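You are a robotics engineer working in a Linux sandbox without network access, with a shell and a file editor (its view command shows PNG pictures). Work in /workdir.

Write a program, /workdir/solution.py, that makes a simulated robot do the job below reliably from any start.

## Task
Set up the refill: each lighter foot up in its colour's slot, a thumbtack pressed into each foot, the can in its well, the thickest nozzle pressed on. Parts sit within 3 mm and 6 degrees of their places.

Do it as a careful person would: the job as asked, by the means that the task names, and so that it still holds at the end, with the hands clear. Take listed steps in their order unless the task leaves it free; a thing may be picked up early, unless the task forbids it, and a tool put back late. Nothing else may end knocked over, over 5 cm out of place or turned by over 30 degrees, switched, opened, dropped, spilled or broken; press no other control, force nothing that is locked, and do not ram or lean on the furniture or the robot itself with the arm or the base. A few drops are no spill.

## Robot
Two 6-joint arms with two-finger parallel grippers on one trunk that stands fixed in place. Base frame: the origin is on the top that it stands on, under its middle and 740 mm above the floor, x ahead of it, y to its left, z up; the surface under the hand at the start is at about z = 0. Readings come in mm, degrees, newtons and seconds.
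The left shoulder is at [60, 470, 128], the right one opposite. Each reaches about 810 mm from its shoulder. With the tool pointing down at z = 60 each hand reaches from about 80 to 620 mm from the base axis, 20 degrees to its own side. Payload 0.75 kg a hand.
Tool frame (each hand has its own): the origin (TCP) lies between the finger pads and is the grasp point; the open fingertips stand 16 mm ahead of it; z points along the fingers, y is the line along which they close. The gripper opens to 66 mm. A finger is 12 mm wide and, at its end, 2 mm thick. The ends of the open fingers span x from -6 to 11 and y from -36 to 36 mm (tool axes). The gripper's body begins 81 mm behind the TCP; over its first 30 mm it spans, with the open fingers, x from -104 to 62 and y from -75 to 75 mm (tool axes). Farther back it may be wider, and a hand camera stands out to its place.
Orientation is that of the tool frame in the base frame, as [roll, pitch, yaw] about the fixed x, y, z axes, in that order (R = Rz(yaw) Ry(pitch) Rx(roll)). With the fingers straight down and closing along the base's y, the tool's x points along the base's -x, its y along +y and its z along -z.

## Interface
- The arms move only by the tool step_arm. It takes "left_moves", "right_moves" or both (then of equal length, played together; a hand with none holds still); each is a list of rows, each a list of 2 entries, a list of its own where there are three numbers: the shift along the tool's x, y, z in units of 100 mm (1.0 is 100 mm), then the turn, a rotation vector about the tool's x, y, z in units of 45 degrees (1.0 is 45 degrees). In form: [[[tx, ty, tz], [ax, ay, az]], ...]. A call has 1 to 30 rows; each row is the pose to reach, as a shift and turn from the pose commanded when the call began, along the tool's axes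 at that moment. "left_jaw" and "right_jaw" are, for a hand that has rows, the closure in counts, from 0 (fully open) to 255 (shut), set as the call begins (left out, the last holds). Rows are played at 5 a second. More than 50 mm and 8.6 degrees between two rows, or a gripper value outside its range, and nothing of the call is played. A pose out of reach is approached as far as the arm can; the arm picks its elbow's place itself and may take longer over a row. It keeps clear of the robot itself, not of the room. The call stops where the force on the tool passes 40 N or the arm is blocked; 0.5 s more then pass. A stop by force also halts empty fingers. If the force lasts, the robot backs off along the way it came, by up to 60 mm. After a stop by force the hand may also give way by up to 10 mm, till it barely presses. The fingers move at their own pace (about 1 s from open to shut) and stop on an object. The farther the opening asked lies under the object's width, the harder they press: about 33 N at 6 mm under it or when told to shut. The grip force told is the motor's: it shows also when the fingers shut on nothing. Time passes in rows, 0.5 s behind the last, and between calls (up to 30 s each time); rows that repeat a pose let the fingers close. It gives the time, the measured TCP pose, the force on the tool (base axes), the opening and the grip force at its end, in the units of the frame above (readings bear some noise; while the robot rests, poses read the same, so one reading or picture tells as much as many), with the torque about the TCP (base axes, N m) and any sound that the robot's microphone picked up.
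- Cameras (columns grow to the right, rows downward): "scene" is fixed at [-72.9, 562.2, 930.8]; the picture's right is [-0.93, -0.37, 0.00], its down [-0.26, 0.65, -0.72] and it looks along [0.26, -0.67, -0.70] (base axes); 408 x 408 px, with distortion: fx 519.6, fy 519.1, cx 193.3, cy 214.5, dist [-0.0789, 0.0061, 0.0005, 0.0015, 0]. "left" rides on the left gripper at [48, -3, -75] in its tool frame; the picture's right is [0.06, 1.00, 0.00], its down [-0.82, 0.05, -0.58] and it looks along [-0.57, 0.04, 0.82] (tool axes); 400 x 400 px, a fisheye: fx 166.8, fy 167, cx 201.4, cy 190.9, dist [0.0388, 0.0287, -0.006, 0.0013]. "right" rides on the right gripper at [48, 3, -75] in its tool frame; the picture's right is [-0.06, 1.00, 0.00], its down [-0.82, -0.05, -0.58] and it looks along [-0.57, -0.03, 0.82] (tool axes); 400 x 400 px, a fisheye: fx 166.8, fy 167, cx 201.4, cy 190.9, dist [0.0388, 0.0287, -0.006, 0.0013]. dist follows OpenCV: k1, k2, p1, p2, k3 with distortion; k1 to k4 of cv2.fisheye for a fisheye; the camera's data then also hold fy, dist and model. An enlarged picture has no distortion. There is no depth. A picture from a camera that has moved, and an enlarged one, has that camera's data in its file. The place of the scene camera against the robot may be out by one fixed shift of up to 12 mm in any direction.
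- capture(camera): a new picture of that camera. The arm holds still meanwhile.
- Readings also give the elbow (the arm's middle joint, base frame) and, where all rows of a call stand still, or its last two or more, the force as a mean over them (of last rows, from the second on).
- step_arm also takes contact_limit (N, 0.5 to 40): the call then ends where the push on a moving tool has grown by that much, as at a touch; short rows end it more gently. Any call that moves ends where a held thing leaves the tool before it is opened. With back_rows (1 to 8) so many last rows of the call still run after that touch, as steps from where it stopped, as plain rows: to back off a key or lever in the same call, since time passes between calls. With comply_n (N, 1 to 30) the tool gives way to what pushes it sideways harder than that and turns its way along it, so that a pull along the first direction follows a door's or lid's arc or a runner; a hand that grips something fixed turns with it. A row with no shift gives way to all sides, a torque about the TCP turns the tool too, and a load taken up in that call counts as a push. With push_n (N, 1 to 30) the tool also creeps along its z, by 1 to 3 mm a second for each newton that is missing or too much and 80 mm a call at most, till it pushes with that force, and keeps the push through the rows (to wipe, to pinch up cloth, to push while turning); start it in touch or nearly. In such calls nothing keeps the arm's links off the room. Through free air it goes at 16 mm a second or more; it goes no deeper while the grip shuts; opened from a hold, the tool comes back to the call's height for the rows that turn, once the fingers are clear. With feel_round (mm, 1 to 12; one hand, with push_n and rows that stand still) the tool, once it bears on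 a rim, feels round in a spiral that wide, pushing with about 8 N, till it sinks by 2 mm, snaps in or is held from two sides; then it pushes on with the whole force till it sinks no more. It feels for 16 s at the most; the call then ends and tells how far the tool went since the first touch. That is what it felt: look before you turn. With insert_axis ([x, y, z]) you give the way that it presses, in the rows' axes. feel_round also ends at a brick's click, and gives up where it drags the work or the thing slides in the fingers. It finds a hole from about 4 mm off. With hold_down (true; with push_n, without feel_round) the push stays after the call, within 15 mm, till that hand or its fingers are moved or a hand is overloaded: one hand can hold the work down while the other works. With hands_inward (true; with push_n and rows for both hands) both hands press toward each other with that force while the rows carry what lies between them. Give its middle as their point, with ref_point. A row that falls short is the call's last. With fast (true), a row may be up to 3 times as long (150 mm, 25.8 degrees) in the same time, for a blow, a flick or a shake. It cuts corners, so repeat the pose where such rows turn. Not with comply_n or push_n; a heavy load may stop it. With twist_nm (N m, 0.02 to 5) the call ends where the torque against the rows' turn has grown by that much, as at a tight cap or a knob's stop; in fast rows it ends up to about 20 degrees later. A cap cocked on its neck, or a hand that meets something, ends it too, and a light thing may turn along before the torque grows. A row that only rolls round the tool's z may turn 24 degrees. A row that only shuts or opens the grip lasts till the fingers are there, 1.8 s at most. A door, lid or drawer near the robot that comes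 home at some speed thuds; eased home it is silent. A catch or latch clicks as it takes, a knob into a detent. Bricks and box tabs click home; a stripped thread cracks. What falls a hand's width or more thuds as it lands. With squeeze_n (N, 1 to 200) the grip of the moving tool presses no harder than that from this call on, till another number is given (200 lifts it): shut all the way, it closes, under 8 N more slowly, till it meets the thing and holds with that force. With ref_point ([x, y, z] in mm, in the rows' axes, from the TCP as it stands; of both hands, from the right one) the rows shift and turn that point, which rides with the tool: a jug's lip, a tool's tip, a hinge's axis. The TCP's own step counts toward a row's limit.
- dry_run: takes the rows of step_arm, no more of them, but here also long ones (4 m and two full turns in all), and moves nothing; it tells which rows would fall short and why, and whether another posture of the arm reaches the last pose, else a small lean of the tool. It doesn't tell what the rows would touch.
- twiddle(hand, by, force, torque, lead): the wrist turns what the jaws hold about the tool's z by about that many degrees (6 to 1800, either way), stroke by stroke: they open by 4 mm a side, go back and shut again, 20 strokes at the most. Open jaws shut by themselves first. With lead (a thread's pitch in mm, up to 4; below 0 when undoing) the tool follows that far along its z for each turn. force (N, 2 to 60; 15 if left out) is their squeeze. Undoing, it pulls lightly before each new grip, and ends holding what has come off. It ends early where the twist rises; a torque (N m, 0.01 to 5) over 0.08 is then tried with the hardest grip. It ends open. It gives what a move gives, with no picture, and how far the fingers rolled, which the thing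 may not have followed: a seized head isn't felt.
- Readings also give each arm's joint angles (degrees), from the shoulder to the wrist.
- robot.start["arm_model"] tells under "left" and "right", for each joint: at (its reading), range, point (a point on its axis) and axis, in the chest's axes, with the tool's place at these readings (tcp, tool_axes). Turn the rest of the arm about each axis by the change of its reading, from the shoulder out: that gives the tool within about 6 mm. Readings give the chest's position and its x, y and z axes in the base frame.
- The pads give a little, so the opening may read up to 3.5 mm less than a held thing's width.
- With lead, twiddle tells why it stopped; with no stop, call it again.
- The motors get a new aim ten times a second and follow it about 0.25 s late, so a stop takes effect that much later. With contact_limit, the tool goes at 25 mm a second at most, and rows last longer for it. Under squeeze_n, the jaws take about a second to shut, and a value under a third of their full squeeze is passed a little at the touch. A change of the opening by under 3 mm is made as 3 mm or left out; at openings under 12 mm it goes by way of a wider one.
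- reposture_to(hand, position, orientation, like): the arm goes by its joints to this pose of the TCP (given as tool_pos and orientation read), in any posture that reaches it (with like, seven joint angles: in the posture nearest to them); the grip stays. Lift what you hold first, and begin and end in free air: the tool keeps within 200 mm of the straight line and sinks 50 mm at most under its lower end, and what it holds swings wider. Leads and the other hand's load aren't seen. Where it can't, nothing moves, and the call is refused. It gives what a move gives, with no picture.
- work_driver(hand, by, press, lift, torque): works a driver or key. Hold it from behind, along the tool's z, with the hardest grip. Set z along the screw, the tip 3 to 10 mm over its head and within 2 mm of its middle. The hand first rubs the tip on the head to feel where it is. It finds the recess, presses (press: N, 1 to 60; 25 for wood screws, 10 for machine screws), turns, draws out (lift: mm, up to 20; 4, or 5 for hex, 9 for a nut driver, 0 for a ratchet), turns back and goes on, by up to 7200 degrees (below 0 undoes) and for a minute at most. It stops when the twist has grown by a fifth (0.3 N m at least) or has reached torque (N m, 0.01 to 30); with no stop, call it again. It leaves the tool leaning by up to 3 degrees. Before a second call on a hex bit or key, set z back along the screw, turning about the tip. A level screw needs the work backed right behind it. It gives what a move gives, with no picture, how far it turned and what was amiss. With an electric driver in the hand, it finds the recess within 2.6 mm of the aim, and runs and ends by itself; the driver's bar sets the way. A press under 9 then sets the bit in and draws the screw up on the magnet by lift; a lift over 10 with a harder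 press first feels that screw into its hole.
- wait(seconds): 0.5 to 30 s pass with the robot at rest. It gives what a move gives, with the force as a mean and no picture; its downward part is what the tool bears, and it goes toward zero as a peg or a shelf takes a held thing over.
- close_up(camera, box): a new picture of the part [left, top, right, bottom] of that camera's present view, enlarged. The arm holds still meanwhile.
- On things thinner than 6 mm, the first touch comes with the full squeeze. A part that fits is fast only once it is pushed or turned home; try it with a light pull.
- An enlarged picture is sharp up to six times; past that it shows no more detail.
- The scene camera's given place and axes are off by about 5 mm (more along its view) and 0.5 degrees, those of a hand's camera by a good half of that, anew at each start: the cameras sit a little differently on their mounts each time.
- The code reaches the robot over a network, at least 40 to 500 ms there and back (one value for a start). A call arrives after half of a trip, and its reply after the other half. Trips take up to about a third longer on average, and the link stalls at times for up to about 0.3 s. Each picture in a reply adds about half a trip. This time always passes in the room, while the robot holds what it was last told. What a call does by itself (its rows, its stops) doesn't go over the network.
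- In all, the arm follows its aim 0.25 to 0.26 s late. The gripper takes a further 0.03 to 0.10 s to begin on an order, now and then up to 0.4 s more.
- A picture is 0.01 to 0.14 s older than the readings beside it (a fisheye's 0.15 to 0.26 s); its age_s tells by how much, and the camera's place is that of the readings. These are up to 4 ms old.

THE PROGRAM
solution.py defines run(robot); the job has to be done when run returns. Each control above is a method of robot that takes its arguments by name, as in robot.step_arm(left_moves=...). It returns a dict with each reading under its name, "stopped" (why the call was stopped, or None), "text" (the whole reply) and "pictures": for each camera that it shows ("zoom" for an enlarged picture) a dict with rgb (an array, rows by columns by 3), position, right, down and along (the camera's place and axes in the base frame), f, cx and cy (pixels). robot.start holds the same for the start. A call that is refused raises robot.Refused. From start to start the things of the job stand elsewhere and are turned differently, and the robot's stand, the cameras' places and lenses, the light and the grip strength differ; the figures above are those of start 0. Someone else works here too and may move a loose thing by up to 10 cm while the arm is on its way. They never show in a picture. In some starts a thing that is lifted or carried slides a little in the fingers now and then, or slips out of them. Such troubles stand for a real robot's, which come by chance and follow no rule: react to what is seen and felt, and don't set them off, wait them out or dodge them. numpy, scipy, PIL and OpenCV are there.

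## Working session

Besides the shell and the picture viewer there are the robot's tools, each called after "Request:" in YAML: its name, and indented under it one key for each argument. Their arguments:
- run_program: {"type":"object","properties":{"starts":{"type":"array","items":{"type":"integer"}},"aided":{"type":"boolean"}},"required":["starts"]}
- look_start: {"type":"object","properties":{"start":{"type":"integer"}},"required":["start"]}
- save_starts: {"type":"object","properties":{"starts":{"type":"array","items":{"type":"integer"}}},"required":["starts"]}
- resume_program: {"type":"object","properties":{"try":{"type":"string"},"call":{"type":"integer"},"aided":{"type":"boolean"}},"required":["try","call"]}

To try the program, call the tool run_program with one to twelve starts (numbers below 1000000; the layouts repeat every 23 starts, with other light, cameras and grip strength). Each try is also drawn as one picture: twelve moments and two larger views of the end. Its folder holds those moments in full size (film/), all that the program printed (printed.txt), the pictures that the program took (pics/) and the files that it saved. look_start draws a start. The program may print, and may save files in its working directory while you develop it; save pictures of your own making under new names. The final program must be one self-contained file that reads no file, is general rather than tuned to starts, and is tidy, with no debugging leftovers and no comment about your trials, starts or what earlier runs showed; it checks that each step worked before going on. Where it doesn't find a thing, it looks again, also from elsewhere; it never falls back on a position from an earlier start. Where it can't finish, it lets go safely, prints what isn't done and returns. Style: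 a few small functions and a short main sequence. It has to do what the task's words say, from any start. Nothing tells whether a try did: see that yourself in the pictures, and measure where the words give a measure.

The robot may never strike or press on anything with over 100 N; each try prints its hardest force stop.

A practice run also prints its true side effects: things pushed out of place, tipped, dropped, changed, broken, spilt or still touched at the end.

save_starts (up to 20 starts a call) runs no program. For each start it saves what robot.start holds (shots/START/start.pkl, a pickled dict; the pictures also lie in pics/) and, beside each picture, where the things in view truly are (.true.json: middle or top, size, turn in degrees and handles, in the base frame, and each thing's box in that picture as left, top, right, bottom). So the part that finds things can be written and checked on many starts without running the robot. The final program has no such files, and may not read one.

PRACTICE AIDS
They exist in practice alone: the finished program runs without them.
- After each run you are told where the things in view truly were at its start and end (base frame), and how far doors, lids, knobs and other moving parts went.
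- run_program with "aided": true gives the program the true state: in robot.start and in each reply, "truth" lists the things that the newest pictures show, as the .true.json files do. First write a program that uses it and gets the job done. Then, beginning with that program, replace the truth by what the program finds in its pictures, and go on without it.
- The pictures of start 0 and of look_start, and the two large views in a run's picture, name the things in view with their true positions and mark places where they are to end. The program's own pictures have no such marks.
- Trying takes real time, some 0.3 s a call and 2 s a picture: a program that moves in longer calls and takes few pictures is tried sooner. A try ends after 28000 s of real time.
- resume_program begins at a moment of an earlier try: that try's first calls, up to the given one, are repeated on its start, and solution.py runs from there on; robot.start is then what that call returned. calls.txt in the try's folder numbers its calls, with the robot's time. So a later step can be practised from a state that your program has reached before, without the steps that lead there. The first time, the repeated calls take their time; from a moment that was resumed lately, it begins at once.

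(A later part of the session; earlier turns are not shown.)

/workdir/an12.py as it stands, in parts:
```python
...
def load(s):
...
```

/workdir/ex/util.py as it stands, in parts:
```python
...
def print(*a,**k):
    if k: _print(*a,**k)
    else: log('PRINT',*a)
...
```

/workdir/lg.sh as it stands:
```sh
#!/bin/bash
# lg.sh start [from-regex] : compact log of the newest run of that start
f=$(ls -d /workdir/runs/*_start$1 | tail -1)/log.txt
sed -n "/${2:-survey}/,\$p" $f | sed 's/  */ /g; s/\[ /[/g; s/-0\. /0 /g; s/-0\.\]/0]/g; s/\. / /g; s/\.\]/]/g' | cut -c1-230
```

```bash
cd /workdir; for s in 23 24 25 26 28 30 31 32 33 39 42; do echo "== $s"; ./lg.sh $s "settle black nozzle" | grep -E "grip|push|\*\*" | head -6; done; echo; grep -h "grip .* .*/.* .*/" runs/040_start*/log.txt | sed 's/  */ /g' | cut -d' ' -f3- | head -40
```

```text
== 23
3618 #1700 grip 4.5/6N/4 3.8/26N/3
3630 #1709 ** right snap [4.5 -74.6 160 ] [1.4 1.1 17.9]
3630 #1709 push -2.1:5(-0.1,-1.0) -2.0:7(0.4,-0.5) -2.2:11(0.6,-0.3) -2.0:15 -2.0:16 -2.0:17 -2.0:18 -2.2:20 -3.3:18 lat [0.4 0 ] F [1.4 1.1 17.9] w 3.8
== 24
2234 #1260 grip 4.6/7N/6 4.0/27N/7
2242 #1268 ** right snap [2.4 -74.6 162.2] [0.7 1.8 21.4]
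2242 #1268 push -0.2:8(-0.3,0.3) -0.3:13(0.3,1.0) -0.4:13(0.9,1.3) -0.4:14 -0.5:16 -0.5:18 -0.8:19 -1.9:21 lat [-0.8 0.3] F [0.7 1.8 21.4] w 4.0
== 25
2042 #1193 grip 4.4/9N/5 3.6/33N/5
2049 #1201 ** right snap [4.2 -74 162.7] [0.9 1.7 20.6]
2049 #1201 push 0.7:8(0.4,0.2) 0.6:12(0.8,0.8) 0.7:13(1.0,1.0) 0.6:15 0.6:17 0.5:18 0.4:20 -0.7:21 lat [0.8 0.5] F [0.9 1.7 20.6] w 3.6
== 26
2665 #1518 grip 6.5/26N/2 6.5/26N/3
2676 #1529 push -1.9:6(0.4,-0.2) -1.8:11(0.7,0.0) -1.7:12(1.0,0.3) -1.6:14 -1.9:14 -2.1:16 -2.1:18 -2.4:20 -2.6:19 -3.9:19 -5.0:20 lat [0.4 0 ] F [1.7 -0.3 19.5] w 6.5
2751 #1564 grip 4.7/8N/4 4.0/32N/4
2762 #1575 ** right snap [3.9 -73.9 161.9] [0.3 0.8 26.5]
2762 #1575 push -0.1:8(-0.1,0.2) -0.0:12(0.6,1.0) -0.0:13(0.7,1.0) 0.1:14 -0.1:16 -0.1:17 -0.1:19 -0.0:20 -0.1:23 -0.2:25 -1.3:26 lat [0.5 0.4] F [0.3 0.8 26.5] w 4.0
== 28
2586 #1454 grip 4.6/8N/3 4.0/31N/3
2595 #1462 ** right snap [3.3 -73.6 162.1] [-0.8 0.2 23 ]
2595 #1462 push -0.7:8(-0.4,0.3) -0.6:11(-0.0,0.3) -0.5:13(0.8,0.7) -0.6:16 -0.6:16 -0.6:18 -0.8:19 -1.7:23 lat [0.1 0.3] F [-0.8 0.2 23 ] w 4.0
== 30
2223 #1225 grip 4.5/7N/5 3.8/31N/5
2232 #1234 ** right snap [4.4 -75.2 159.8] [0.7 1.3 21 ]
2232 #1234 push 0.0:8(0.2,-0.1) 0.1:12(0.9,0.4) 0.1:14(1.0,0.4) 0.1:16 0.0:17 -0.1:18 -0.1:20 -0.5:21 -2.3:21 lat [0.4 0 ] F [0.7 1.3 21 ] w 3.8
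== 31
2196 #1268 grip 7.2/4N/1 7.2/4N/2
2201 #1273 push -2.4:5(0.3,-0.8) -2.2:5(0.5,0.2) -2.3:6(0.7,0.6) -3.6:5 -5.4:6 lat [0.7 0.6] F [1.2 1.4 5.7] w 7.3
2263 #1301 grip 4.5/8N/3 4.0/31N/5
2271 #1309 ** right snap [3.7 -74.9 160.6] [2.3 1.8 17.7]
2271 #1309 push -1.5:6(0.7,0.1) -1.6:9(0.9,0.3) -1.6:12(1.3,0.7) -1.7:13 -1.7:16 -1.7:17 -1.7:19 -3.0:18 lat [0.4 0.2] F [2.3 1.8 17.7] w 4.0
== 32
2900 #1536 grip 4.7/8N/3 4.0/33N/5
2908 #1544 ** right snap [3.5 -74.7 161.9] [-0.6 0 20.4]
2908 #1544 push -0.9:6(0.4,-0.2) -1.1:12(0.8,0.4) -1.1:13(1.2,0.7) -1.1:14 -1.1:17 -1.2:18 -1.1:18 -2.0:20 lat [0.6 0.4] F [-0.6 0 20.4] w 4.0
== 33
2332 #1265 grip 7.0/5N/3 7.0/4N/4
2336 #1269 push -1.8:5(-0.7,0.4) -2.0:5(-0.3,0.7) -2.1:6(-0.1,0.8) -4.1:6 lat [-0.2 0.5] F [1.2 1.5 5.9] w 7.4
2405 #1298 grip 4.5/8N/3 3.8/31N/2
2414 #1307 ** right snap [3.3 -73.7 162.5] [1.6 1.8 21.3]
2414 #1307 push -0.6:5(-0.4,0.0) -0.6:10(0.2,0.5) -0.5:12(0.3,0.9) -0.3:14 -0.4:15 -0.5:18 -0.5:18 -0.6:19 -2.0:21 lat [0.2 0.5] F [1.6 1.8 21.3] w 3.8
== 39
2633 #1255 grip 4.6/7N/1 3.9/30N/7
2644 #1264 ** right snap [5.4 -73.9 160 ] [1.4 0.1 23.4]
2644 #1264 push -0.7:10(0.3,0.9) -0.6:11(0.9,0.7) -0.6:12(1.1,0.9) -0.5:14 -0.7:14 -0.6:16 -0.7:19 -0.8:22 -2.2:23 lat [1.2 0 ] F [1.4 0.1 23.4] w 4.1
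== 42
2877 #1535 grip 4.6/8N/2 4.1/33N/4
2886 #1544 ** right snap [4.8 -74.3 160.8] [0.2 -0.6 22.5]
2886 #1544 push -0.7:4(0.3,0.5) -1.0:12(1.2,0.9) -1.0:14(1.1,0.9) -1.0:14 -1.0:14 -1.0:18 -1.1:19 -1.1:19 -2.0:22 lat [0.7 0.5] F [0.2 -0.6 22.5] w 4.1
```

```bash
cd /workdir; ./lg.sh 42 "make_way" | awk '$1<=900' | cut -c1-200 | head -90
```

```text
 126 #73 make_way blue can
 128 #75 make_way tack purple lighter
 131 #77 make_way tack yellow lighter
 139 #81 spot@2 ['[97.3 10.3 4.4] down-84 0.93']
 139 #81 clear_away tack yellow lighter
 149 #84 easiest_grasp tack yellow lighter
 149 #86 = <right open24> 3.48 
 149 #86 pick tack yellow lighter <right open24>
 157 #90 refit@3 thumbta [97.5 9.9 4.4] down-83 0.90 moved [0.2 -0.4 0 ] dz0.0
 157 #90 spot@4 ['[97.5 9.9 4.4] down-83 0.90']
 183 #98 close_in 5 [-0.5 0.5 -0.4] [0 0 0]
 188 #103 push 4.1:1(0.4,0.6) 1.2:2(-0.7,-0.1) -0.0:1(-0.9,-0.3) -0.5:6 -0.7:9 lat [-0.5 -0.1] F [-1.9 -3.5 8.6] w 24.9
 192 #106 grip 7.8/33N/8
 194 #107 = None [96 20 16] head97 lean0 roll180 w7.8
 194 #107 spare_place tack yellow lighter <right open24>
 194 #109 = [22 -180 4.5] down-0 
 211 #120 push 7.6:3(-0.0,0.8) 6.0:3(0.3,0.7) 4.0:4(-0.1,0.4) 2.7:4 1.7:2 -0.1:4 -0.6:8 lat [-0.1 0.6] F [0.4 0.8 8.4] w 7.8
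 221 #127 make_way tack red lighter
 227 #131 make_way black nozzle
 232 #135 install purple lighter
 232 #135 make_way blue can
 236 #139 spot@5 ['[-53 -242 6.9] down82 0.98']
 236 #140 pick purple lighter <right open40>
 255 #146 refit@6 lighter [-52.5 -241.8 6.9] down82 0.97 moved [0.5 0.2 0 ] dz0.0
 255 #146 spot@7 ['[-52.5 -241.8 6.9] down82 0.97']
 265 #150 close_in 1 [-0.3 -0.3 -0.3] [0 0.3 0 ]
 270 #154 push 4.2:3(-0.4,0.5) 2.6:3(-0.4,0.6) 1.1:4(-0.9,1.1) 0.9:10 lat [-0.8 0.9] F [-3.1 0.3 10.5] w 40.0
 274 #157 grip 23.8/33N/2
 276 #158 = None [-51 -234 14] head82 lean40 roll180 w23.8
 276 #158 insert purple lighter
 301 #170 refit@8 lighter [5.8 -7.5 128.4] tilt[0.6 -0.6] yaw0 0.92 moved [0.9 -0.1 -1 ] dz-0.2
 325 #175 close_in 5 [0.5 0.1 0.3] [-0.1 -0.1 0.1]
 325 #177 refit@10 lighter [5.2 -10.5 119.3] tilt[0.2 -0.2] yaw-0 0.90 moved [-0.4 -0.1 -0.4] dz-0.5
 329 #181 push 27.5:3(-0.4,0.3) 22.2:4(-0.7,0.6) 18.2:4(-0.7,0.8) 17.7:11 lat [0.2 0.8] F [-5.2 -1.6 10.6] w 23.8
 337 #182 ** right stopped in row 5 (right hand): it sank and bears again, or is held from two sides; None [-1.4 -10.5 78.1] [-2.6 -1.6 2.3]
 337 #182 feel [-0.3 -0.6 0 1.8 -3.2 0.7] [-2.6 -1.6 2.3]
 340 #184 inspect purple lighter
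 354 #194 refit@12 lighter [6.4 -10.2 88.5] tilt[0 0] yaw1 0.88 moved [0.4 -0.2 1.5] dz1.5
 354 #194 = True 
 354 #194 settle purple lighter
 403 #209 close_in 7 [-0.2 0.3 -0.1] [0 0.3 -0.1]
 405 #210 grip 13.6/33N/1
 408 #213 push -1.0:3(-0.5,-0.1) -1.0:5(-0.4,-0.1) -1.0:9(-0.4,0.0) lat [-0.4 0 ] F [-1.2 -1.4 8.9] w 13.6
 414 #217 inspect purple lighter
 437 #228 refit@14 lighter [6.6 -10.5 89.2] tilt[0 0] yaw1 0.93 moved [0.1 -0.3 1.5] dz2.0
 437 #228 = True 
 439 #230 install yellow lighter
 439 #230 make_way blue can
 456 #238 spot@16 ['[-232.8 -160.6 6.9] down75 0.89']
 456 #238 clear_away yellow lighter
 461 #240 easiest_grasp yellow lighter
 461 #241 = <right open40> 3.35 
 461 #241 pick yellow lighter <right open40>
 468 #245 refit@17 lighter [-232.8 -160.1 6.9] down75 0.98 moved [0 0.5 0 ] dz0.0
 468 #245 spot@18 ['[-232.8 -160.1 6.9] down75 0.98']
 483 #250 close_in 2 [0.7 -0.4 -0.1] [0.1 -0.2 -0.2]
 487 #254 push 4.2:4(-0.7,0.4) 2.6:4(-0.7,0.5) 1.3:3(-0.9,-0.8) 0.0:15 lat [0 -0.8] F [-1.7 -3.7 15.2] w 39.4
 490 #256 grip 23.5/33N/2
 492 #257 = None [-223 -123 17] head75 lean0 roll0 w23.5
 492 #257 spare_place yellow lighter <right open40>
 492 #259 = [-240.5 -60 6.9] down0 
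 506 #268 push 7.0:3(-0.9,0.7) 5.4:3(-1.2,0.3) 2.5:2(-0.9,0.4) 1.0:3 0.1:11 lat [0.4 -0.2] F [-0.8 -0.8 11.3] w 23.5
 518 #277 spot@19 ['[-238.4 -61.4 6.9] down1 0.97']
 518 #278 pick yellow lighter <right open40>
 531 #283 refit@20 lighter [-238.2 -60.6 6.9] down1 0.98 moved [0.2 0.8 0 ] dz0.0
 531 #283 spot@21 ['[-238.2 -60.6 6.9] down1 0.98']
 542 #287 close_in 1 [0.4 0.4 -0.3] [0 0.1 0 ]
 545 #290 push 3.3:3(-0.0,-0.1) 2.0:3(-0.2,-0.4) 1.4:10(-0.3,-0.5) lat [-0.3 -0.5] F [-3.6 -1.6 10.2] w 39.7
 549 #293 grip 23.8/33N/4
 550 #294 = None [-230 -60 15] head1 lean40 roll180 w23.8
 550 #294 insert yellow lighter
 579 #306 refit@22 lighter [7.5 40.4 130.6] tilt[0.1 0.1] yaw0 0.95 moved [-0.1 -0.2 -0.9] dz-0.7
 590 #309 close_in 3 [-0.4 -0.1 1.1] [0 0.2 0 ]
 590 #311 refit@24 lighter [5.4 40.6 118.4] tilt[-0.2 0.1] yaw-0 0.90 moved [-0.8 0.5 -0.5] dz-1.3
 605 #324 push 28.9:2(-0.5,0.3) 22.6:3(-0.5,0.8) 18.4:3(-0.6,-0.0) 13.7:2 10.5:3 7.2:4 4.4:3 2.9:3 2.5:3 0.6:3 0.5:8 0.4:8 0.4:9 lat [-0.1 1 ] F [-3.6 -0.2 9.4] w 23.8
 610 #328 inspect yellow lighter
 624 #338 refit@26 lighter [6.4 40.4 89.1] tilt[0.1 0 ] yaw5 0.91 moved [0.4 0.4 1.7] dz2.2
 624 #338 = True 
 624 #338 settle yellow lighter
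 674 #353 close_in 7 [-0.6 0.3 0.2] [0.2 0.2 0 ]
 676 #354 grip 13.6/33N/6
 678 #356 push 0.6:5(0.2,0.3) 0.6:9(0.3,0.4) lat [0.3 0.4] F [1.2 -0.6 9.1] w 13.6
 683 #360 inspect yellow lighter
 705 #371 refit@28 lighter [6 40.3 89.3] tilt[0.1 0 ] yaw5 0.91 moved [-0.3 -0.1 1.3] dz2.4
 705 #371 = True 
 708 #373 install red lighter
 708 #373 make_way blue can
 724 #380 spot@30 ['[76.8 -196.2 6.9] down73 0.91']
 724 #381 pick red lighter <right open40>
 731 #385 refit@31 lighter [77.2 -195.8 6.9] down73 0.95 moved [0.3 0.4 0 ] dz0.0
```

```bash
cd /workdir; ./lg.sh 42 "install tack" | awk '$1>=1200 && $1<=2300' | grep -v -E "inspect|= True|refit@.*lighter|make_way" | cut -c1-200 | head -130
```

```text
1201 #647 easiest_grasp tack purple lighter
1201 #655 = <right open34> 2.04 
1201 #655 pick tack purple lighter <right open34>
1212 #659 refit@56 thumbta [3.3 -130.2 6.5] down-58 0.85 moved [-0.4 2.1 0 ] dz0.0
1212 #659 spot@57 ['[3.3 -130.2 6.5] down-58 0.86']
1231 #665 close_in 3 [-0.7 0.4 -1.2] [0.1 0.1 0 ]
1238 #671 push 5.1:4(0.0,0.3) 4.1:4(0.0,0.4) 2.0:3(-0.5,0.1) -0.6:3 -2.2:5 -2.2:11 lat [-1 0.1] F [-5.6 -3.4 10.6] w 34.5
1247 #673 close_in 2 [0 -1.3 -0.2] [0.2 0.2 -0.1]
1251 #677 push 3.2:4(-0.2,1.2) 2.2:3(-1.5,0.8) -0.1:5(-1.4,0.1) -0.1:10 lat [-1.2 0.1] F [-5.2 -2.7 9.9] w 34.5
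1256 #680 grip 23.8/33N/4
1257 #681 ** right stopped in row 4 (right hand): the force on the tool passed its limit at 64 N (the readings are from after the stop); None [0.8 -131.5 19.1] [3.7 2.3 -5.3]
1257 #681 !! the right arm was stopped: stopped in row 4 (right hand): the force on the tool passed its limit at 64 N (the readings are from after the stop); the commanded pose is now the measured one
1257 #681 PRINT Trouble: the right arm was stopped: stopped in row 4 (right hand): the force on the tool passed its limit at 64 N (the readings are from after the stop); the commanded pose is now the 
1262 #685 install tack purple lighter
1271 #691 spot@58 ['[3.7 -132.7 6.5] down-56 0.94']
1271 #691 clear_away tack purple lighter
1278 #693 easiest_grasp tack purple lighter
1278 #699 = <right open34> 2.04 
1278 #699 pick tack purple lighter <right open34>
1288 #703 refit@59 thumbta [2.9 -131.6 6.5] down-56 0.84 moved [-0.8 1.1 0 ] dz0.0
1288 #703 spot@60 ['[2.9 -131.6 6.5] down-55 0.84']
1300 #708 close_in 2 [0.1 1.3 0.2] [-0.2 0.2 0.1]
1305 #713 push 3.6:3(-0.5,-1.4) 0.9:2(-0.8,-0.3) -0.4:2(-0.8,0.2) -1.1:6 -1.2:8 lat [-0.6 0.5] F [-3.2 -4 8.1] w 33.3
1309 #716 grip 16.5/33N/0
1311 #717 = None [3 -135 20] head121 lean26 roll180 w7.8
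1311 #717 spare_place tack purple lighter <right open34>
1311 #719 = [-58.6 -161.4 4.5] down-45 
1324 #730 push 7.2:3(0.1,-0.0) 5.7:3(-0.2,-0.0) 3.8:2(-0.6,0.2) 2.7:4 0.9:3 0.3:3 -1.0:7 lat [-0.1 0.4] F [0.5 -2.6 7.2] w 7.8
1336 #740 spot@61 ['[-61.8 -162 4.4] down-83 0.91']
1336 #740 clear_away tack purple lighter
1343 #742 easiest_grasp tack purple lighter
1343 #743 = <right open24> 3.78 
1343 #743 pick tack purple lighter <right open24>
1352 #747 refit@62 thumbta [-61.7 -161.7 4.4] down-83 0.83 moved [0.1 0.3 0 ] dz0.0
1352 #747 spot@63 ['[-61.7 -161.7 4.4] down-83 0.83']
1363 #752 close_in 2 [-0.2 -0.6 0.6] [0.2 0 -0.3]
1367 #756 push 3.1:4(-0.3,0.2) 1.6:3(-0.2,0.4) 0.5:4(-0.2,0.5) -0.3:10 lat [-0.2 0.5] F [0.3 0 9.7] w 24.4
1371 #759 grip 7.8/33N/2
1373 #760 = None [-63 -152 16] head97 lean0 roll180 w7.8
1373 #760 spare_place tack purple lighter <right open24>
1373 #762 = [-40 -218 4.5] down90 
1393 #773 push 6.3:3(0.3,-0.0) 5.1:4(-0.2,-0.3) 3.5:4(0.3,-0.1) 2.2:3 0.2:4 -0.7:11 lat [0.6 0.1] F [-1.1 -1.4 11.3] w 7.8
1405 #782 spot@64 ['[-40.2 -219 4.4] down88 0.92']
1405 #783 pick tack purple lighter <right open24>
1411 #787 refit@65 thumbta [-39.9 -218.3 4.4] down88 0.92 moved [0.3 0.7 0 ] dz0.0
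1411 #787 spot@66 ['[-39.9 -218.3 4.4] down88 0.92']
1427 #793 close_in 3 [0.5 0.1 1.1] [0.1 -0.1 0.2]
1430 #796 push 2.7:3(-0.6,-0.1) 1.5:3(-0.5,0.5) 0.8:12(0.0,0.5) lat [0 0.5] F [-3.4 -2.7 11.7] w 23.8
1434 #798 grip 7.8/33N/3
1435 #799 = None [-40 -234 14] head88 lean40 roll180 w7.8
1435 #799 insert tack purple lighter
1460 #813 refit@69 thumbta [4.3 -6.7 111.3] tilt[-0.2 -1 ] yaw1 0.90 moved [-0.1 0.1 -0.3] dz0.1
1471 #816 close_in 3 [-0.2 0.3 0.7] [0.2 0 0 ]
1471 #818 refit@71 thumbta [5.9 -10.4 99.4] tilt[0.3 -0.1] yaw0 0.89 moved [-0.8 0.1 0.7] dz0.2
1480 #826 push 9.2:3(0.8,-0.2) 9.0:4(1.1,0.1) 7.9:6(1.5,0.7) 6.9:6 6.5:8 6.4:8 5.8:10 5.3:12 lat [1 0.9] F [-0.9 0.8 12 ] w 7.8
1483 #828 push 4.9:13(1.4,1.3) 4.4:13(1.2,0.5) lat [1.2 0.5] F [-0.6 2.2 13.4] w 7.8
1502 #844 refit@73 thumbta [6.8 -10.5 91.8] tilt[2.2 -0.9] yaw0 0.93 moved [0.2 0 -0.9] dz0.8
1502 #844 settle tack purple lighter
1549 #859 close_in 7 [-0.8 0.6 0 ] [0.1 0.1 0.1]
1551 #860 grip 6.1/33N/4
1561 #869 ** right snap [9.1 -9.9 107.1] [1.4 1.8 13.8]
1561 #869 push 2.8:10(1.3,0.9) 2.7:11(0.8,1.2) 2.6:14(0.9,1.4) 2.5:14 2.5:14 2.4:14 2.0:17 1.8:18 -0.8:14 lat [-0.8 0.5] F [1.4 1.8 13.8] w 6.1
1589 #887 refit@75 thumbta [6.9 -9.7 88.3] tilt[1.5 0.3] yaw-0 0.94 moved [0.3 0.7 0.1] dz0.7
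1591 #889 install tack yellow lighter
1608 #897 spot@77 ['[21.8 -179.6 4.4] down-1 0.90']
1608 #898 pick tack yellow lighter <right open24>
1621 #903 refit@78 thumbta [23.1 -179.4 4.4] down-1 0.94 moved [1.3 0.2 0 ] dz0.0
1621 #903 spot@79 ['[23.1 -179.4 4.4] down-1 0.94']
1642 #910 close_in 4 [0.3 0.2 0.7] [0.4 -0.2 0.3]
1646 #914 push 3.6:3(0.2,0.8) 2.2:2(0.3,1.0) 1.9:3(0.4,1.3) 1.0:10 lat [-0.1 1 ] F [-6.3 -1 10.5] w 24.4
1649 #916 grip 7.0/33N/4
1651 #917 = None [7 -179 14] head-1 lean40 roll180 w7.0
1651 #917 insert tack yellow lighter
1678 #931 refit@82 thumbta [4.7 43.6 111.8] tilt[-0.9 0 ] yaw-0 0.85 moved [0.1 0.2 -1.5] dz0.3
1718 #940 close_in 9 [0.2 0.3 0.8] [-0.1 -0.2 0.1]
1718 #942 refit@84 thumbta [6.1 40.3 98.6] tilt[-1.5 -0.8] yaw-0 0.91 moved [-0.5 -0.2 0 ] dz-0.1
1727 #950 push 8.6:3(-0.3,0.1) 7.9:5(0.2,0.4) 7.4:6(0.7,0.9) 7.0:7 6.6:8 6.2:8 6.2:8 5.1:10 lat [1.1 -0.7] F [0.2 0.8 10.4] w 7.0
1729 #952 push 4.6:11(0.8,0.1) 4.2:14(1.1,0.4) lat [1.1 0.4] F [-1.3 -0.6 13.5] w 6.7
1749 #969 refit@86 thumbta [6.1 40 92.4] tilt[-1.6 -0.6] yaw-0 0.89 moved [0.1 -0.3 0 ] dz0.7
1749 #969 settle tack yellow lighter
1782 #981 close_in 4 [0 0.1 -0.9] [0 0.1 -0.2]
1784 #982 grip 5.8/33N/6
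1794 #991 ** right snap [9.1 40.1 108.6] [-0.8 1 13.4]
1794 #991 push 4.3:6(-0.4,0.4) 4.3:10(-0.4,0.8) 4.2:13(0.1,1.3) 4.1:14 4.0:14 3.7:16 3.4:18 3.4:18 0.8:13 lat [-0.3 -0.2] F [-0.8 1 13.4] w 5.8
1825 #1012 refit@88 thumbta [7 39.7 88 ] tilt[-2.3 0.3] yaw-0 0.92 moved [0.9 -0.6 -0.2] dz0.5
1828 #1014 install tack red lighter
1841 #1020 spot@90 ['[53.2 233.1 4.4] down-70 0.94']
1858 #1025 clear_away tack red lighter
1858 #1025 easiest_grasp tack red lighter
1858 #1026 = <right open29> 2.39 
1858 #1026 pick tack red lighter <right open29>
1868 #1030 refit@91 thumbta [52.9 234.1 4.5] down-70 0.97 moved [-0.3 1 0 ] dz0.0
1868 #1030 spot@92 ['[52.9 234.1 4.5] down-70 0.97']
1885 #1036 close_in 3 [0.4 -0.3 -0.8] [0 0.1 -0.2]
1891 #1042 push 4.6:3(0.1,0.3) 4.2:3(-0.0,0.3) 2.0:2(-0.5,0.1) 0.8:2 0.3:4 0.0:6 lat [0.1 0.4] F [-1.9 -4.1 6.5] w 30.2
1894 #1043 grip 7.8/33N/7
1895 #1044 = None [51 235 18] head95 lean42 roll0 w7.8
1895 #1044 spare_place tack red lighter <right open29>
1895 #1046 = [-178 -20 4.5] down0 
1913 #1056 push 7.8:2(-0.6,0.4) 6.2:3(-0.6,0.4) 4.5:2(-0.6,0.5) 2.8:3 1.1:3 0.7:9 lat [0 1.1] F [0.4 -2.3 9.3] w 7.8
1928 #1066 spot@93 ['[-178.3 -20.5 4.4] down-13 0.94']
1928 #1066 clear_away tack red lighter
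1939 #1069 easiest_grasp tack red lighter
1939 #1070 = <right open24> 3.78 
1939 #1070 pick tack red lighter <right open24>
1946 #1074 refit@94 thumbta [-177.8 -20.6 4.5] down-13 0.96 moved [0.6 -0.1 0 ] dz0.0
1946 #1074 spot@95 ['[-177.8 -20.6 4.5] down-13 0.96']
1956 #1078 close_in 1 [-0.2 0.3 0.1] [-0.2 0.3 0.3]
1960 #1082 push 4.3:3(-0.8,-0.4) 1.9:3(-1.2,-1.1) 0.5:3(-0.7,-1.2) 0.2:10 lat [-0.7 -1.1] F [-4.5 -4.8 10.1] w 23.5
1964 #1084 grip 7.8/33N/5
1966 #1085 = None [-181 -20 17] head-13 lean0 roll180 w7.8
1966 #1085 spare_place tack red lighter <right open24>
1966 #1087 = [-198 -80 4.5] down0 
1977 #1097 push 7.4:4(1.5,0.1) 5.3:3(0.7,1.1) 2.6:3(0.2,-0.1) 1.6:3 0.3:3 0.0:14 lat [0.1 -0.1] F [0 -1 13.9] w 7.8
1990 #1107 spot@96 ['[-200.1 -80.7 4.4] down-2 0.91']
1990 #1108 pick tack red lighter <right open24>
2003 #1113 refit@97 thumbta [-199.6 -80.1 4.4] down-2 0.96 moved [0.5 0.6 0 ] dz0.0
2003 #1113 spot@98 ['[-199.6 -80.1 4.5] down-2 0.96']
2019 #1119 close_in 3 [-0.5 -0.3 0.1] [0.4 0.2 0.1]
2024 #1123 push 3.3:3(0.4,-0.8) 2.4:3(0.3,-1.1) 1.5:6(0.6,-1.2) 1.3:18 lat [0.5 -0.8] F [-4.2 -7 17.5] w 22.9
2042 #1127 close_in 4 [0.5 0.2 -0.6] [-0.2 0 -0.1]
2046 #1130 push 3.4:4(-0.7,-0.0) 1.6:3(-0.6,-0.2) 0.3:8(-0.9,0.2) lat [-0.9 0.2] F [-3.7 -0.7 8.5] w 23.5
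2049 #1132 grip 6.1/33N/3
2050 #1133 = None [-216 -80 15] head-2 lean40 roll180 w6.1
2050 #1133 insert tack red lighter
2077 #1146 refit@101 thumbta [10.3 92.5 112.9] tilt[-1.6 -0.3] yaw0 0.82 moved [2.4 0 -2 ] dz1.2
2117 #1155 close_in 9 [-1.3 0.1 -1.1] [-0.1 0.1 0.1]
2117 #1157 refit@103 thumbta [6.4 89.8 99.3] tilt[-2.8 -0.4] yaw-0 0.85 moved [-1.1 0.1 -1 ] dz0.2
2125 #1164 push 7.1:2(-1.0,-0.6) 7.0:4(0.2,0.2) 7.0:5(0.5,0.6) 6.7:7 6.4:6 5.7:8 5.1:9 lat [0.9 0.4] F [-0.1 1.4 9.2] w 6.1
2129 #1168 push 4.8:9(0.9,0.7) 4.6:11(0.5,0.5) 4.1:12(0.5,0.6) 3.5:13 lat [0.5 0.5] F [-0.1 1.9 13.3] w 6.1
```

```bash
cd /workdir; python - <<'E'
import json,glob
for s in (6,):
    for f in sorted(glob.glob(f'shots/{s}/pics/*.true.json')):
        print(f)
        d=json.load(open(f))
        print(json.dumps(d)[:2500])
E
ls -d runs/*_start6 runs/*_start29 2>/dev/null
```

```text
shots/6/pics/000_left.true.json
{"time_s": 0.0, "things": [{"name": "empty lighter", "centre": [215.0, -393.0, 7.0], "size": [25.0, 14.0, 81.0], "yaw": 9.0, "tilt": 90, "foot_top_z": [-1.0, 15.0]}, {"name": "empty lighter", "centre": [431.0, -322.0, 7.0], "size": [25.0, 14.0, 81.0], "yaw": -2.0, "tilt": 90, "foot_top_z": [-1.0, 15.0]}, {"name": "empty lighter", "centre": [346.0, -437.0, 7.0], "size": [25.0, 14.0, 81.0], "yaw": 24.0, "tilt": 90, "foot_top_z": [-1.0, 15.0]}, {"name": "small gas can", "centre": [89.0, -34.0, 70.0], "size": [39.0, 39.0, 140.0], "yaw": -150.0, "tilt": 0, "foot_top_z": [0.0, 140.0]}, {"name": "thumbtack", "centre": [413.0, 14.0, 4.0], "size": [9.0, 9.0, 22.0], "yaw": -20.0, "tilt": 94, "foot_top_z": [-2.0, 11.0], "box": [20, 138, 28, 146]}, {"name": "thumbtack", "centre": [456.0, -115.0, 4.0], "size": [9.0, 9.0, 22.0], "yaw": 86.0, "tilt": 94, "foot_top_z": [-2.0, 11.0], "box": [3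, 157, 7, 165]}, {"name": "thick adapter nozzle", "centre": [243.0, 29.0, 6.0], "size": [8.0, 8.0, 13.0], "yaw": -12.0, "tilt": 0, "foot_top_z": [0.0, 13.0]}, {"name": "burner tube", "centre": [335.0, 295.0, 104.0], "size": [32.0, 32.0, 80.0], "yaw": -90.0, "tilt": 0, "foot_top_z": [64.0, 144.0], "box": [45, 72, 97, 109]}, {"name": "wind shield", "centre": [335.0, 295.0, 109.0], "size": [55.0, 55.0, 102.0], "yaw": -90.0, "tilt": 0, "foot_top_z": [58.0, 160.0], "box": [28, 54, 113, 124]}, {"name": "scrap tray", "centre": [265.0, 455.0, 9.0], "size": [85.0, 85.0, 18.0], "yaw": -90.0, "tilt": 0, "foot_top_z": [0.0, 18.0], "box": [150, 16, 207, 66]}, {"name": "bench burner", "centre": [335.0, 295.0, 38.0], "size": [104.0, 104.0, 76.0], "yaw": -90.0, "tilt": 0, "foot_top_z": [0.0, 76.0], "box": [69, 54, 135, 119]}, {"name": "burner leaflet", "centre": [614.0, 325.0, 133.0], "size": [420.0, 193.0, 265.0], "yaw": -90.0, "tilt": 0, "foot_top_z": [0.0, 265.0], "box": [55, 163, 242, 315]}, {"name": "middling adapter nozzle", "centre": [245.0, -190.0, 20.0], "size": [8.0, 8.0, 13.0], "yaw": -90.0, "tilt": 0, "foot_top_z": [14.0, 27.0]}, {"name": "refill leaflet", "centre": [594.0, -241.0, 133.0], "size": [420.0, 193.0, 265.0], "yaw": -90.0, "tilt": 0, "foot_top_z": [0.0, 265.0], "box": [-4, 171, 33, 238]}, {"name": "new jet", "centre": [255.0, 165.0, 21.0], "size": [12.0, 14.0, 30.0], "yaw": -90.0, "tilt": 0, "foot_top_z": [6.0, 36.0], "box": [32, 56, 48, 72]}]}
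shots/6/pics/000_right.true.json
{"time_s": 0.0, "things": [{"name": "empty lighter", "centre": [215.0, -393.0, 7.0], "size": [25.0, 14.0, 81.0], "yaw": 9.0, "tilt": 90, "foot_top_z": [-1.0, 15.0], "box": [200, 53, 248, 76]}, {"name": "empty lighter", "centre": [431.0, -322.0, 7.0], "size": [25.0, 14.0, 81.0], "yaw": -2.0, "tilt": 90, "foot_top_z": [-1.0, 15.0], "box": [235, 161, 257, 173]}, {"name": "empty lighter", "centre": [346.0, -437.0, 7.0], "size": [25.0, 14.0, 81.0], "yaw": 24.0, "tilt": 90, "foot_top_z": [-1.0, 15.0], "box": [182, 118, 222, 144]}, {"name": "small gas can", "centre": [89.0, -34.0, 70.0], "size": [39.0, 39.0, 140.0], "yaw": -150.0, "tilt": 0, "foot_top_z": [0.0, 140.0]}, {"name": "thumbtack", "centre": [413.0, 14.0, 4.0], "size": [9.0, 9.0, 22.0], "yaw": -20.0, "tilt": 94, "foot_top_z": [-2.0, 11.0]}, {"name": "thumbtack", "centre": [456.0, -115.0, 4.0], "size": [9.0, 9.0, 22.0], "yaw": 86.0, "tilt": 94, "foot_top_z": [-2.0, 11.0]}, {"name": "thick adapter nozzle", "centre": [243.0, 29.0, 6.0], "size": [8.0, 8.0, 13.0], "yaw": -12.0, "tilt": 0, "foot_top_z": [0.0, 13.0], "box": [382, 104, 388, 110]}, {"name": "burner tube", "centre": [335.0, 295.0, 104.0], "size": [32.0, 32.0, 80.0], "yaw": -90.0, "tilt": 0, "foot_top_z": [64.0, 144.0]}, {"name": "wind shield", "centre": [335.0, 295.0, 109.0], "size": [55.0, 55.0, 102.0], "yaw": -90.0, "tilt": 0, "foot_top_z": [58.0, 160.0]}, {"name": "scrap tray", "centre": [265.0, 455.0, 9.0], "size": [85.0, 85.0, 18.0], "yaw": -90.0, "tilt": 0, "foot_top_z": [0.0, 18.0]}, {"name": "bench burner", "centre": [335.0, 295.0, 38.0], "size": [104.0, 104.0, 76.0], "yaw": -90.0, "tilt": 0, "foot_top_z": [0.0, 76.0]}, {"name": "burner leaflet", "centre": [614.0, 325.0, 133.0], "size": [420.0, 193.0, 265.0], "yaw": -90.0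, "tilt": 0, "foot_top_z": [0.0, 265.0], "box": [347, 223, 382, 252]}, {"name": "middling adapter nozzle", "centre": [245.0, -190.0, 20.0], "size": [8.0, 8.0, 13.0], "yaw": -90.0, "tilt": 0, "foot_top_z": [14.0, 27.0], "box": [320, 89, 327, 94]}, {"name": "refill leaflet", "centre": [594.0, -241.0, 133.0], "size": [420.0, 193.0, 265.0], "yaw": -90.0, "tilt": 0, "foot_top_z": [0.0, 265.0], "box": [195, 190, 364, 322]}, {"name": "new jet", "centre": [255.0, 165.0, 21.0], "size": [12.0, 14.0, 30.0], "yaw": -90.0, "tilt": 0, "foot_top_z": [6.0, 36.0]}]}
shots/6/pics/000_scene.true.json
{"time_s": 0.0, "things": [{"name": "empty lighter", "centre": [215.0, -393.0, 7.0], "size": [25.0, 14.0, 81.0], "yaw": 9.0, "tilt": 90, "foot_top_z": [-1.0, 15.0], "box": [287, 208, 301, 226]}, {"name": "empty lighter", "centre": [431.0, -322.0, 7.0], "size": [25.0, 14.0, 81.0], "yaw": -2.0, "tilt": 90, "foot_top_z": [-1.0, 15.0], "box": [219, 197, 238, 212]}, {"name": "empty lighter", "centre": [346.0, -437.0, 7.0], "size": [25.0, 14.0, 81.0], "yaw": 24.0, "tilt": 90, "foot_top_z": [-1.0, 15.0], "box": [262, 190, 271, 206]}, {"name": "small gas can", "centre": [89.0, -34.0, 70.0], "size": [39.0, 39.0, 140.0], "yaw": -150.0, "tilt": 0, "foot_top_z": [0.0, 140.0], "box": [268, 260, 287, 303]}, {"name": "thumbtack", "centre": [413.0, 14.0, 4.0], "size": [9.0, 9.0, 22.0], "yaw": -20.0, "tilt": 94, "foot_top_z": [-2.0, 11.0]}, {"name": "thumbtack", "centre": [456.0, -115.0, 4.0], "size": [9.0, 9.0, 22.0], "yaw": 86.0, "tilt": 94, "foot_top_z": [-2.0, 11.0]}, {"name": "thick adapter nozzle", "centre": [243.0, 29.0, 6.0], "size": [8.0, 8.0, 13.0], "yaw": -12.0, "tilt": 0, "foot_top_z": [0.0, 13.0]}, {"name": "burner tube", "centre": [335.0, 295.0, 104.0], "size": [32.0, 32.0, 80.0], "yaw": -90.0, "tilt":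 0, "foot_top_z": [64.0, 144.0]}, {"name": "wind shield", "centre": [335.0, 295.0, 109.0], "size": [55.0, 55.0, 102.0], "yaw": -90.0, "tilt": 0, "foot_top_z": [58.0, 160.0], "box": [114, 311, 133, 325]}, {"name": "scrap tray", "centre": [265.0, 455.0, 9.0], "size": [85.0, 85.0, 18.0], "yaw": -90.0, "tilt": 0, "foot_top_z": [0.0, 18.0], "box": [79, 364, 128, 409]}, {"name": "bench burner", "centre": [335.0, 295.0, 38.0], "size": [104.0, 104.0, 76.0], "yaw": -90.0, "tilt": 0, "foot_top_z": [0.0, 76.0], "box": [107, 312, 148, 347]}, {"name": "burner leaflet", "centre": [614.0, 325.0, 133.0], "size": [420.0, 193.0, 265.0], "yaw": -90.0, "tilt": 0, "foot_top_z": [0.0, 265.0], "box": [-26, 174, 122, 357]}, {"name": "middling adapter nozzle", "centre": [245.0, -190.0, 20.0], "size": [8.0, 8.0, 13.0], "yaw": -90.0, "tilt": 0, "foot_top_z": [14.0, 27.0]}, {"name": "refill leaflet", "centre": [594.0, -241.0, 133.0], "size": [420.0, 193.0, 265.0], "yaw": -90.0, "tilt": 0, "foot_top_z": [0.0, 265.0], "box": [116, 107, 233, 242]}, {"name": "new jet", "centre": [255.0, 165.0, 21.0], "size": [12.0, 14.0, 30.0], "yaw": -90.0, "tilt": 0, "foot_top_z": [6.0, 36.0]}]}
runs/023_start6
```

```bash
cd /workdir; ./lg.sh 32 "make_way" | grep -B7 -A2 "passed its limit" | grep -v PRINT | cut -c1-220 | head -70
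```

```text
 430 #227 easiest_grasp black nozzle tack red lighter
 430 #231 = <left open29> -5.59 
 430 #231 easiest_grasp tack red lighter
 430 #232 = <right open24> 3.18 
 430 #232 pick black nozzle <left open29>
 501 #238 refit@12 nozzle [-3.8 118.9 5.8] down176 0.87 moved [0.7 0.3 0 ] dz0.0
 501 #238 spot@13 ['[-3.8 118.9 5.8] down176 0.87']
 508 #242 ** left stopped in row 3 (left hand): the force on the tool passed its limit at 57 N (the readings are from after the stop); None [5.5 130.3 47.5] [-3.5 5.5 1 ]
 508 #242 !! the left arm was stopped: stopped in row 3 (left hand): the force on the tool passed its limit at 57 N (the readings are from after the stop); the commanded pose is now the measured one
 512 #246 make_way black nozzle
 533 #254 spot@14 ['[-4.1 119.6 5.8] down176 0.94']
--
 539 #260 easiest_grasp black nozzle tack red lighter
 539 #264 = <left open29> -5.60 
 539 #264 easiest_grasp tack red lighter
 539 #265 = <right open24> 3.18 
 539 #265 pick black nozzle <left open29>
 613 #272 refit@15 nozzle [-3.8 117.8 5.8] down174 0.69 moved [0.4 -1.8 0 ] dz0.0
 613 #272 spot@16 ['[-3.8 117.8 5.8] down174 0.69']
 619 #276 ** left stopped in row 3 (left hand): the force on the tool passed its limit at 62 N (the readings are from after the stop); None [3.7 123.4 50.9] [-2.8 5 3.2]
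 619 #276 !! the left arm was stopped: stopped in row 3 (left hand): the force on the tool passed its limit at 62 N (the readings are from after the stop); the commanded pose is now the measured one
 624 #280 install purple lighter
 624 #280 make_way blue can
--
 958 #487 close_in 1 [-0.3 0.1 0 ] [-0.5 -0.1 0.2]
 962 #491 push 3.8:4(0.4,0.1) 2.6:3(-0.0,-0.0) 0.5:3(0.3,0.1) -0.1:11 lat [0.3 0.7] F [-1.2 -1.2 10.9] w 40.0
 965 #493 grip 23.4/33N/7
 967 #494 = None [-264 -66 17] head-135 lean0 roll0 w23.4
 967 #494 spare_place yellow lighter <right open40>
 967 #496 = [-260.5 -120 6.9] down-0 
 980 #506 push 7.4:3(0.0,-0.3) 5.3:2(0.1,-0.2) 4.0:3(-0.2,0.3) 3.0:4 1.3:2 0.2:7 lat [0.2 0.2] F [-0.1 -0.9 6.9] w 23.4
 981 #507 ** right stopped in row 1 (right hand): the force on the tool passed its limit at 54 N (the readings are from after the stop); None [-228.4 -125.6 17.6] [0 1.1 -0.2]
 989 #514 spot@37 ['[-260.4 -125.3 6.9] down0 0.95']
 989 #515 pick yellow lighter <right open40>
--
2431 #1317 spot@120 ['[-4.3 118.8 5.8] down176 0.93']
2431 #1317 clear_away black nozzle
2442 #1321 easiest_grasp black nozzle
2442 #1327 = <left open29> -6.37 
2442 #1327 pick black nozzle <left open29>
2483 #1333 refit@121 nozzle [-3.3 119.3 5.8] down175 0.87 moved [1 0.5 0 ] dz0.0
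2483 #1333 spot@122 ['[-3.3 119.3 5.8] down175 0.87']
2492 #1338 ** left stopped in row 10 (left hand): the force on the tool passed its limit at 44 N (the readings are from after the stop); None [3.2 129.5 44.5] [-1.2 2.4 4.8]
2515 #1343 close_in 7 [-1.2 -0.7 -0.4] [0.2 0 -0.2]
2517 #1345 push 4.2:5(1.0,0.7) 2.3:9(0.1,0.7) lat [0.1 0.7] F [-1.5 6.8 8.8] w 29.0
```

```bash
cd /workdir; ./lg.sh 32 "make_way" | awk '$1>=380 && $1<=512 || $1>=2420 && $1<=2800' | grep -v PRINT | cut -c1-220 | head -70; cat sh.py
```

```text
 381 #191 close_in 2 [-0.3 1.1 0.5] [0.1 0 0.2]
 383 #193 push 2.5:2(0.2,-1.2) 0.9:6(0.3,-1.3) lat [0.3 -1.3] F [-2.1 -5.9 5.7] w 37.4
 385 #194 grip 11.9/33N/1
 387 #195 = None [-49 76 23] head-26 lean26 roll0 w11.9
 387 #195 spare_place tack red lighter <right open38>
 387 #197 = [22 200 4.5] down0 
 404 #209 push 9.6:3(1.9,1.7) 5.8:2(1.3,-0.5) 4.1:3(1.0,-0.6) 3.9:2 2.8:2 0.8:3 -1.4:5 -1.3:6 lat [0.4 -0.3] F [-1.6 -3.8 5.7] w 11.9
 412 #215 make_way black nozzle
 420 #220 spot@11 ['[-4.5 118.6 5.8] down176 0.92']
 420 #220 clear_away black nozzle
 430 #223 easiest_grasp black nozzle
 430 #227 = <left open29> -5.59 
 430 #227 easiest_grasp black nozzle tack red lighter
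 430 #231 = <left open29> -5.59 
 430 #231 easiest_grasp tack red lighter
 430 #232 = <right open24> 3.18 
 430 #232 pick black nozzle <left open29>
 501 #238 refit@12 nozzle [-3.8 118.9 5.8] down176 0.87 moved [0.7 0.3 0 ] dz0.0
 501 #238 spot@13 ['[-3.8 118.9 5.8] down176 0.87']
 508 #242 ** left stopped in row 3 (left hand): the force on the tool passed its limit at 57 N (the readings are from after the stop); None [5.5 130.3 47.5] [-3.5 5.5 1 ]
 508 #242 !! the left arm was stopped: stopped in row 3 (left hand): the force on the tool passed its limit at 57 N (the readings are from after the stop); the commanded pose is now the measured one
 512 #246 make_way black nozzle
2431 #1317 spot@120 ['[-4.3 118.8 5.8] down176 0.93']
2431 #1317 clear_away black nozzle
2442 #1321 easiest_grasp black nozzle
2442 #1327 = <left open29> -6.37 
2442 #1327 pick black nozzle <left open29>
2483 #1333 refit@121 nozzle [-3.3 119.3 5.8] down175 0.87 moved [1 0.5 0 ] dz0.0
2483 #1333 spot@122 ['[-3.3 119.3 5.8] down175 0.87']
2492 #1338 ** left stopped in row 10 (left hand): the force on the tool passed its limit at 44 N (the readings are from after the stop); None [3.2 129.5 44.5] [-1.2 2.4 4.8]
2515 #1343 close_in 7 [-1.2 -0.7 -0.4] [0.2 0 -0.2]
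2517 #1345 push 4.2:5(1.0,0.7) 2.3:9(0.1,0.7) lat [0.1 0.7] F [-1.5 6.8 8.8] w 29.0
2521 #1348 grip 9.4/33N/7
2522 #1349 = None [1 132 22] head-69 lean26 roll180 w4.0
2522 #1349 spare_place black nozzle <left open29>
2522 #1351 refused right [-115 175 11] head-45 lean0 roll180
2522 #1353 refused right [-135 155 11] head-45 lean0 roll180
2522 #1355 = [-144.5 184.5 4.6] down135 
2569 #1366 push 7.0:2(0.2,-1.0) 4.3:3(-0.4,-0.1) 3.5:2(-0.1,-0.4) 1.2:4 0.5:3 -1.0:6 -1.0:7 lat [-0.4 0 ] F [-0.2 0.7 7.1] w 3.8
2581 #1375 spot@123 ['[-134.2 184.3 3.8] down119 0.88']
2590 #1378 clear_away black nozzle
2590 #1378 easiest_grasp black nozzle
2590 #1379 = <right open23> 3.14 
2590 #1379 pick black nozzle <right open23>
2601 #1384 refit@124 nozzle [-136.1 182.2 3.8] down118 0.93 moved [-1.9 -2 0 ] dz0.0
2601 #1384 spot@125 ['[-136.1 182.2 3.8] down118 0.92']
2625 #1392 close_in 5 [-0.2 0.4 0.4] [0.1 -0.1 -0.1]
2630 #1397 push 4.2:2(0.0,0.0) 3.3:2(0.1,1.1) 1.9:3(-0.0,0.8) 0.5:2 0.1:8 lat [-0.1 0.4] F [0.3 -1.2 7.8] w 23.0
2634 #1400 grip 6.5/33N/6
2636 #1401 = None [-135 180 16] head118 lean0 roll0 w6.5
2636 #1401 spare_place black nozzle <right open23>
2636 #1403 = [-175.5 84.5 4.6] down45 
2658 #1415 push 7.4:3(-0.1,-0.0) 4.8:3(0.2,-0.2) 2.9:3(0.2,0.3) 1.7:2 0.6:3 -0.2:8 lat [0.2 0.3] F [0.4 0.7 7.5] w 6.5
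2676 #1426 spot@126 ['[-176.1 84.1 3.8] down43 0.77']
2676 #1427 pick black nozzle <right open23>
2696 #1434 refit@127 nozzle [-174.8 85.3 3.8] down44 0.96 moved [1.3 1.2 0 ] dz0.0
2696 #1434 spot@128 ['[-174.8 85.3 3.8] down44 0.96']
2716 #1441 close_in 4 [0 0.4 0.1] [-0.1 0.1 -0.1]
2719 #1444 push 4.0:3(-0.3,-0.6) 2.5:3(-0.1,-0.5) 1.9:6(-0.5,-0.2) lat [-0.5 -0.2] F [-0.9 -2.3 6.5] w 22.1
2721 #1445 grip 4.0/33N/5
2723 #1446 = None [-189 71 15] head44 lean40 roll180 w4.0
2723 #1446 insert black nozzle
2757 #1461 refit@129 can [-0.6 -74.9 134.2] tilt[0 0] yaw-0 0.93 moved [-0.2 0.2 -0.3] dz-0.9
2757 #1463 refit@131 nozzle [1 -75.7 161.3] tilt[0.2 0.5] yaw-0 0.64 moved [0.2 0.7 0.6] dz2.4
2795 #1471 close_in 8 [-0.9 1.4 -0.2] [0.1 0 0 ]
2795 #1473 refit@133 nozzle [-0.1 -76.8 148.3] tilt[-0.1 0.1] yaw-0 0.87 moved [-0.4 -0.5 -2.3] dz-0.8
# sh.py rundir a-b c d ... -> tmp/a.png
import sys,glob,os
from off import *
def rundir(s): return sorted(glob.glob(f'runs/*_start{s}'))[-1] if '/' not in s else s
if __name__=='__main__':
    S=pickle.load(open(rundir(sys.argv[1])+'/shots.pkl','rb'));I=[]
    for a in sys.argv[2:]:
        p=a.split('-');I+=range(int(p[0]),int(p[-1])+1)
    ims=[cv2.imdecode(S[i],1) for i in I if i<len(S)];n=len(ims)
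    cols=4 if n<=12 else 6 if n<=24 else 8
    save('tmp/a.png',tile(ims,min(cols,n),{4:360,6:250,8:190}[cols]))
```

```bash
cd /workdir; rm -f tmp/a.png; python sh.py 32 11-13 121-122; ls runs/023_start6 runs/023_start6/pics | head -60
```

```text
runs/023_start6:
calls.txt
film
film.png
log.pkl
pics
printed.txt
sheet.png
solution.py

runs/023_start6/pics:
000_left.json
000_left.png
000_right.json
000_right.png
000_scene.json
000_scene.png
003_zoom.json
003_zoom.png
007_zoom.json
007_zoom.png
011_zoom.json
011_zoom.png
014_zoom.json
014_zoom.png
018_zoom.json
018_zoom.png
022_zoom.json
022_zoom.png
026_zoom.json
026_zoom.png
030_zoom.json
030_zoom.png
034_zoom.json
034_zoom.png
038_zoom.json
038_zoom.png
042_zoom.json
042_zoom.png
046_zoom.json
046_zoom.png
050_zoom.json
050_zoom.png
054_zoom.json
054_zoom.png
058_zoom.json
058_zoom.png
062_zoom.json
062_zoom.png
066_zoom.json
066_zoom.png
070_zoom.json
070_zoom.png
074_zoom.json
074_zoom.png
079_zoom.json
079_zoom.png
084_zoom.json
084_zoom.png
090_zoom.json
```

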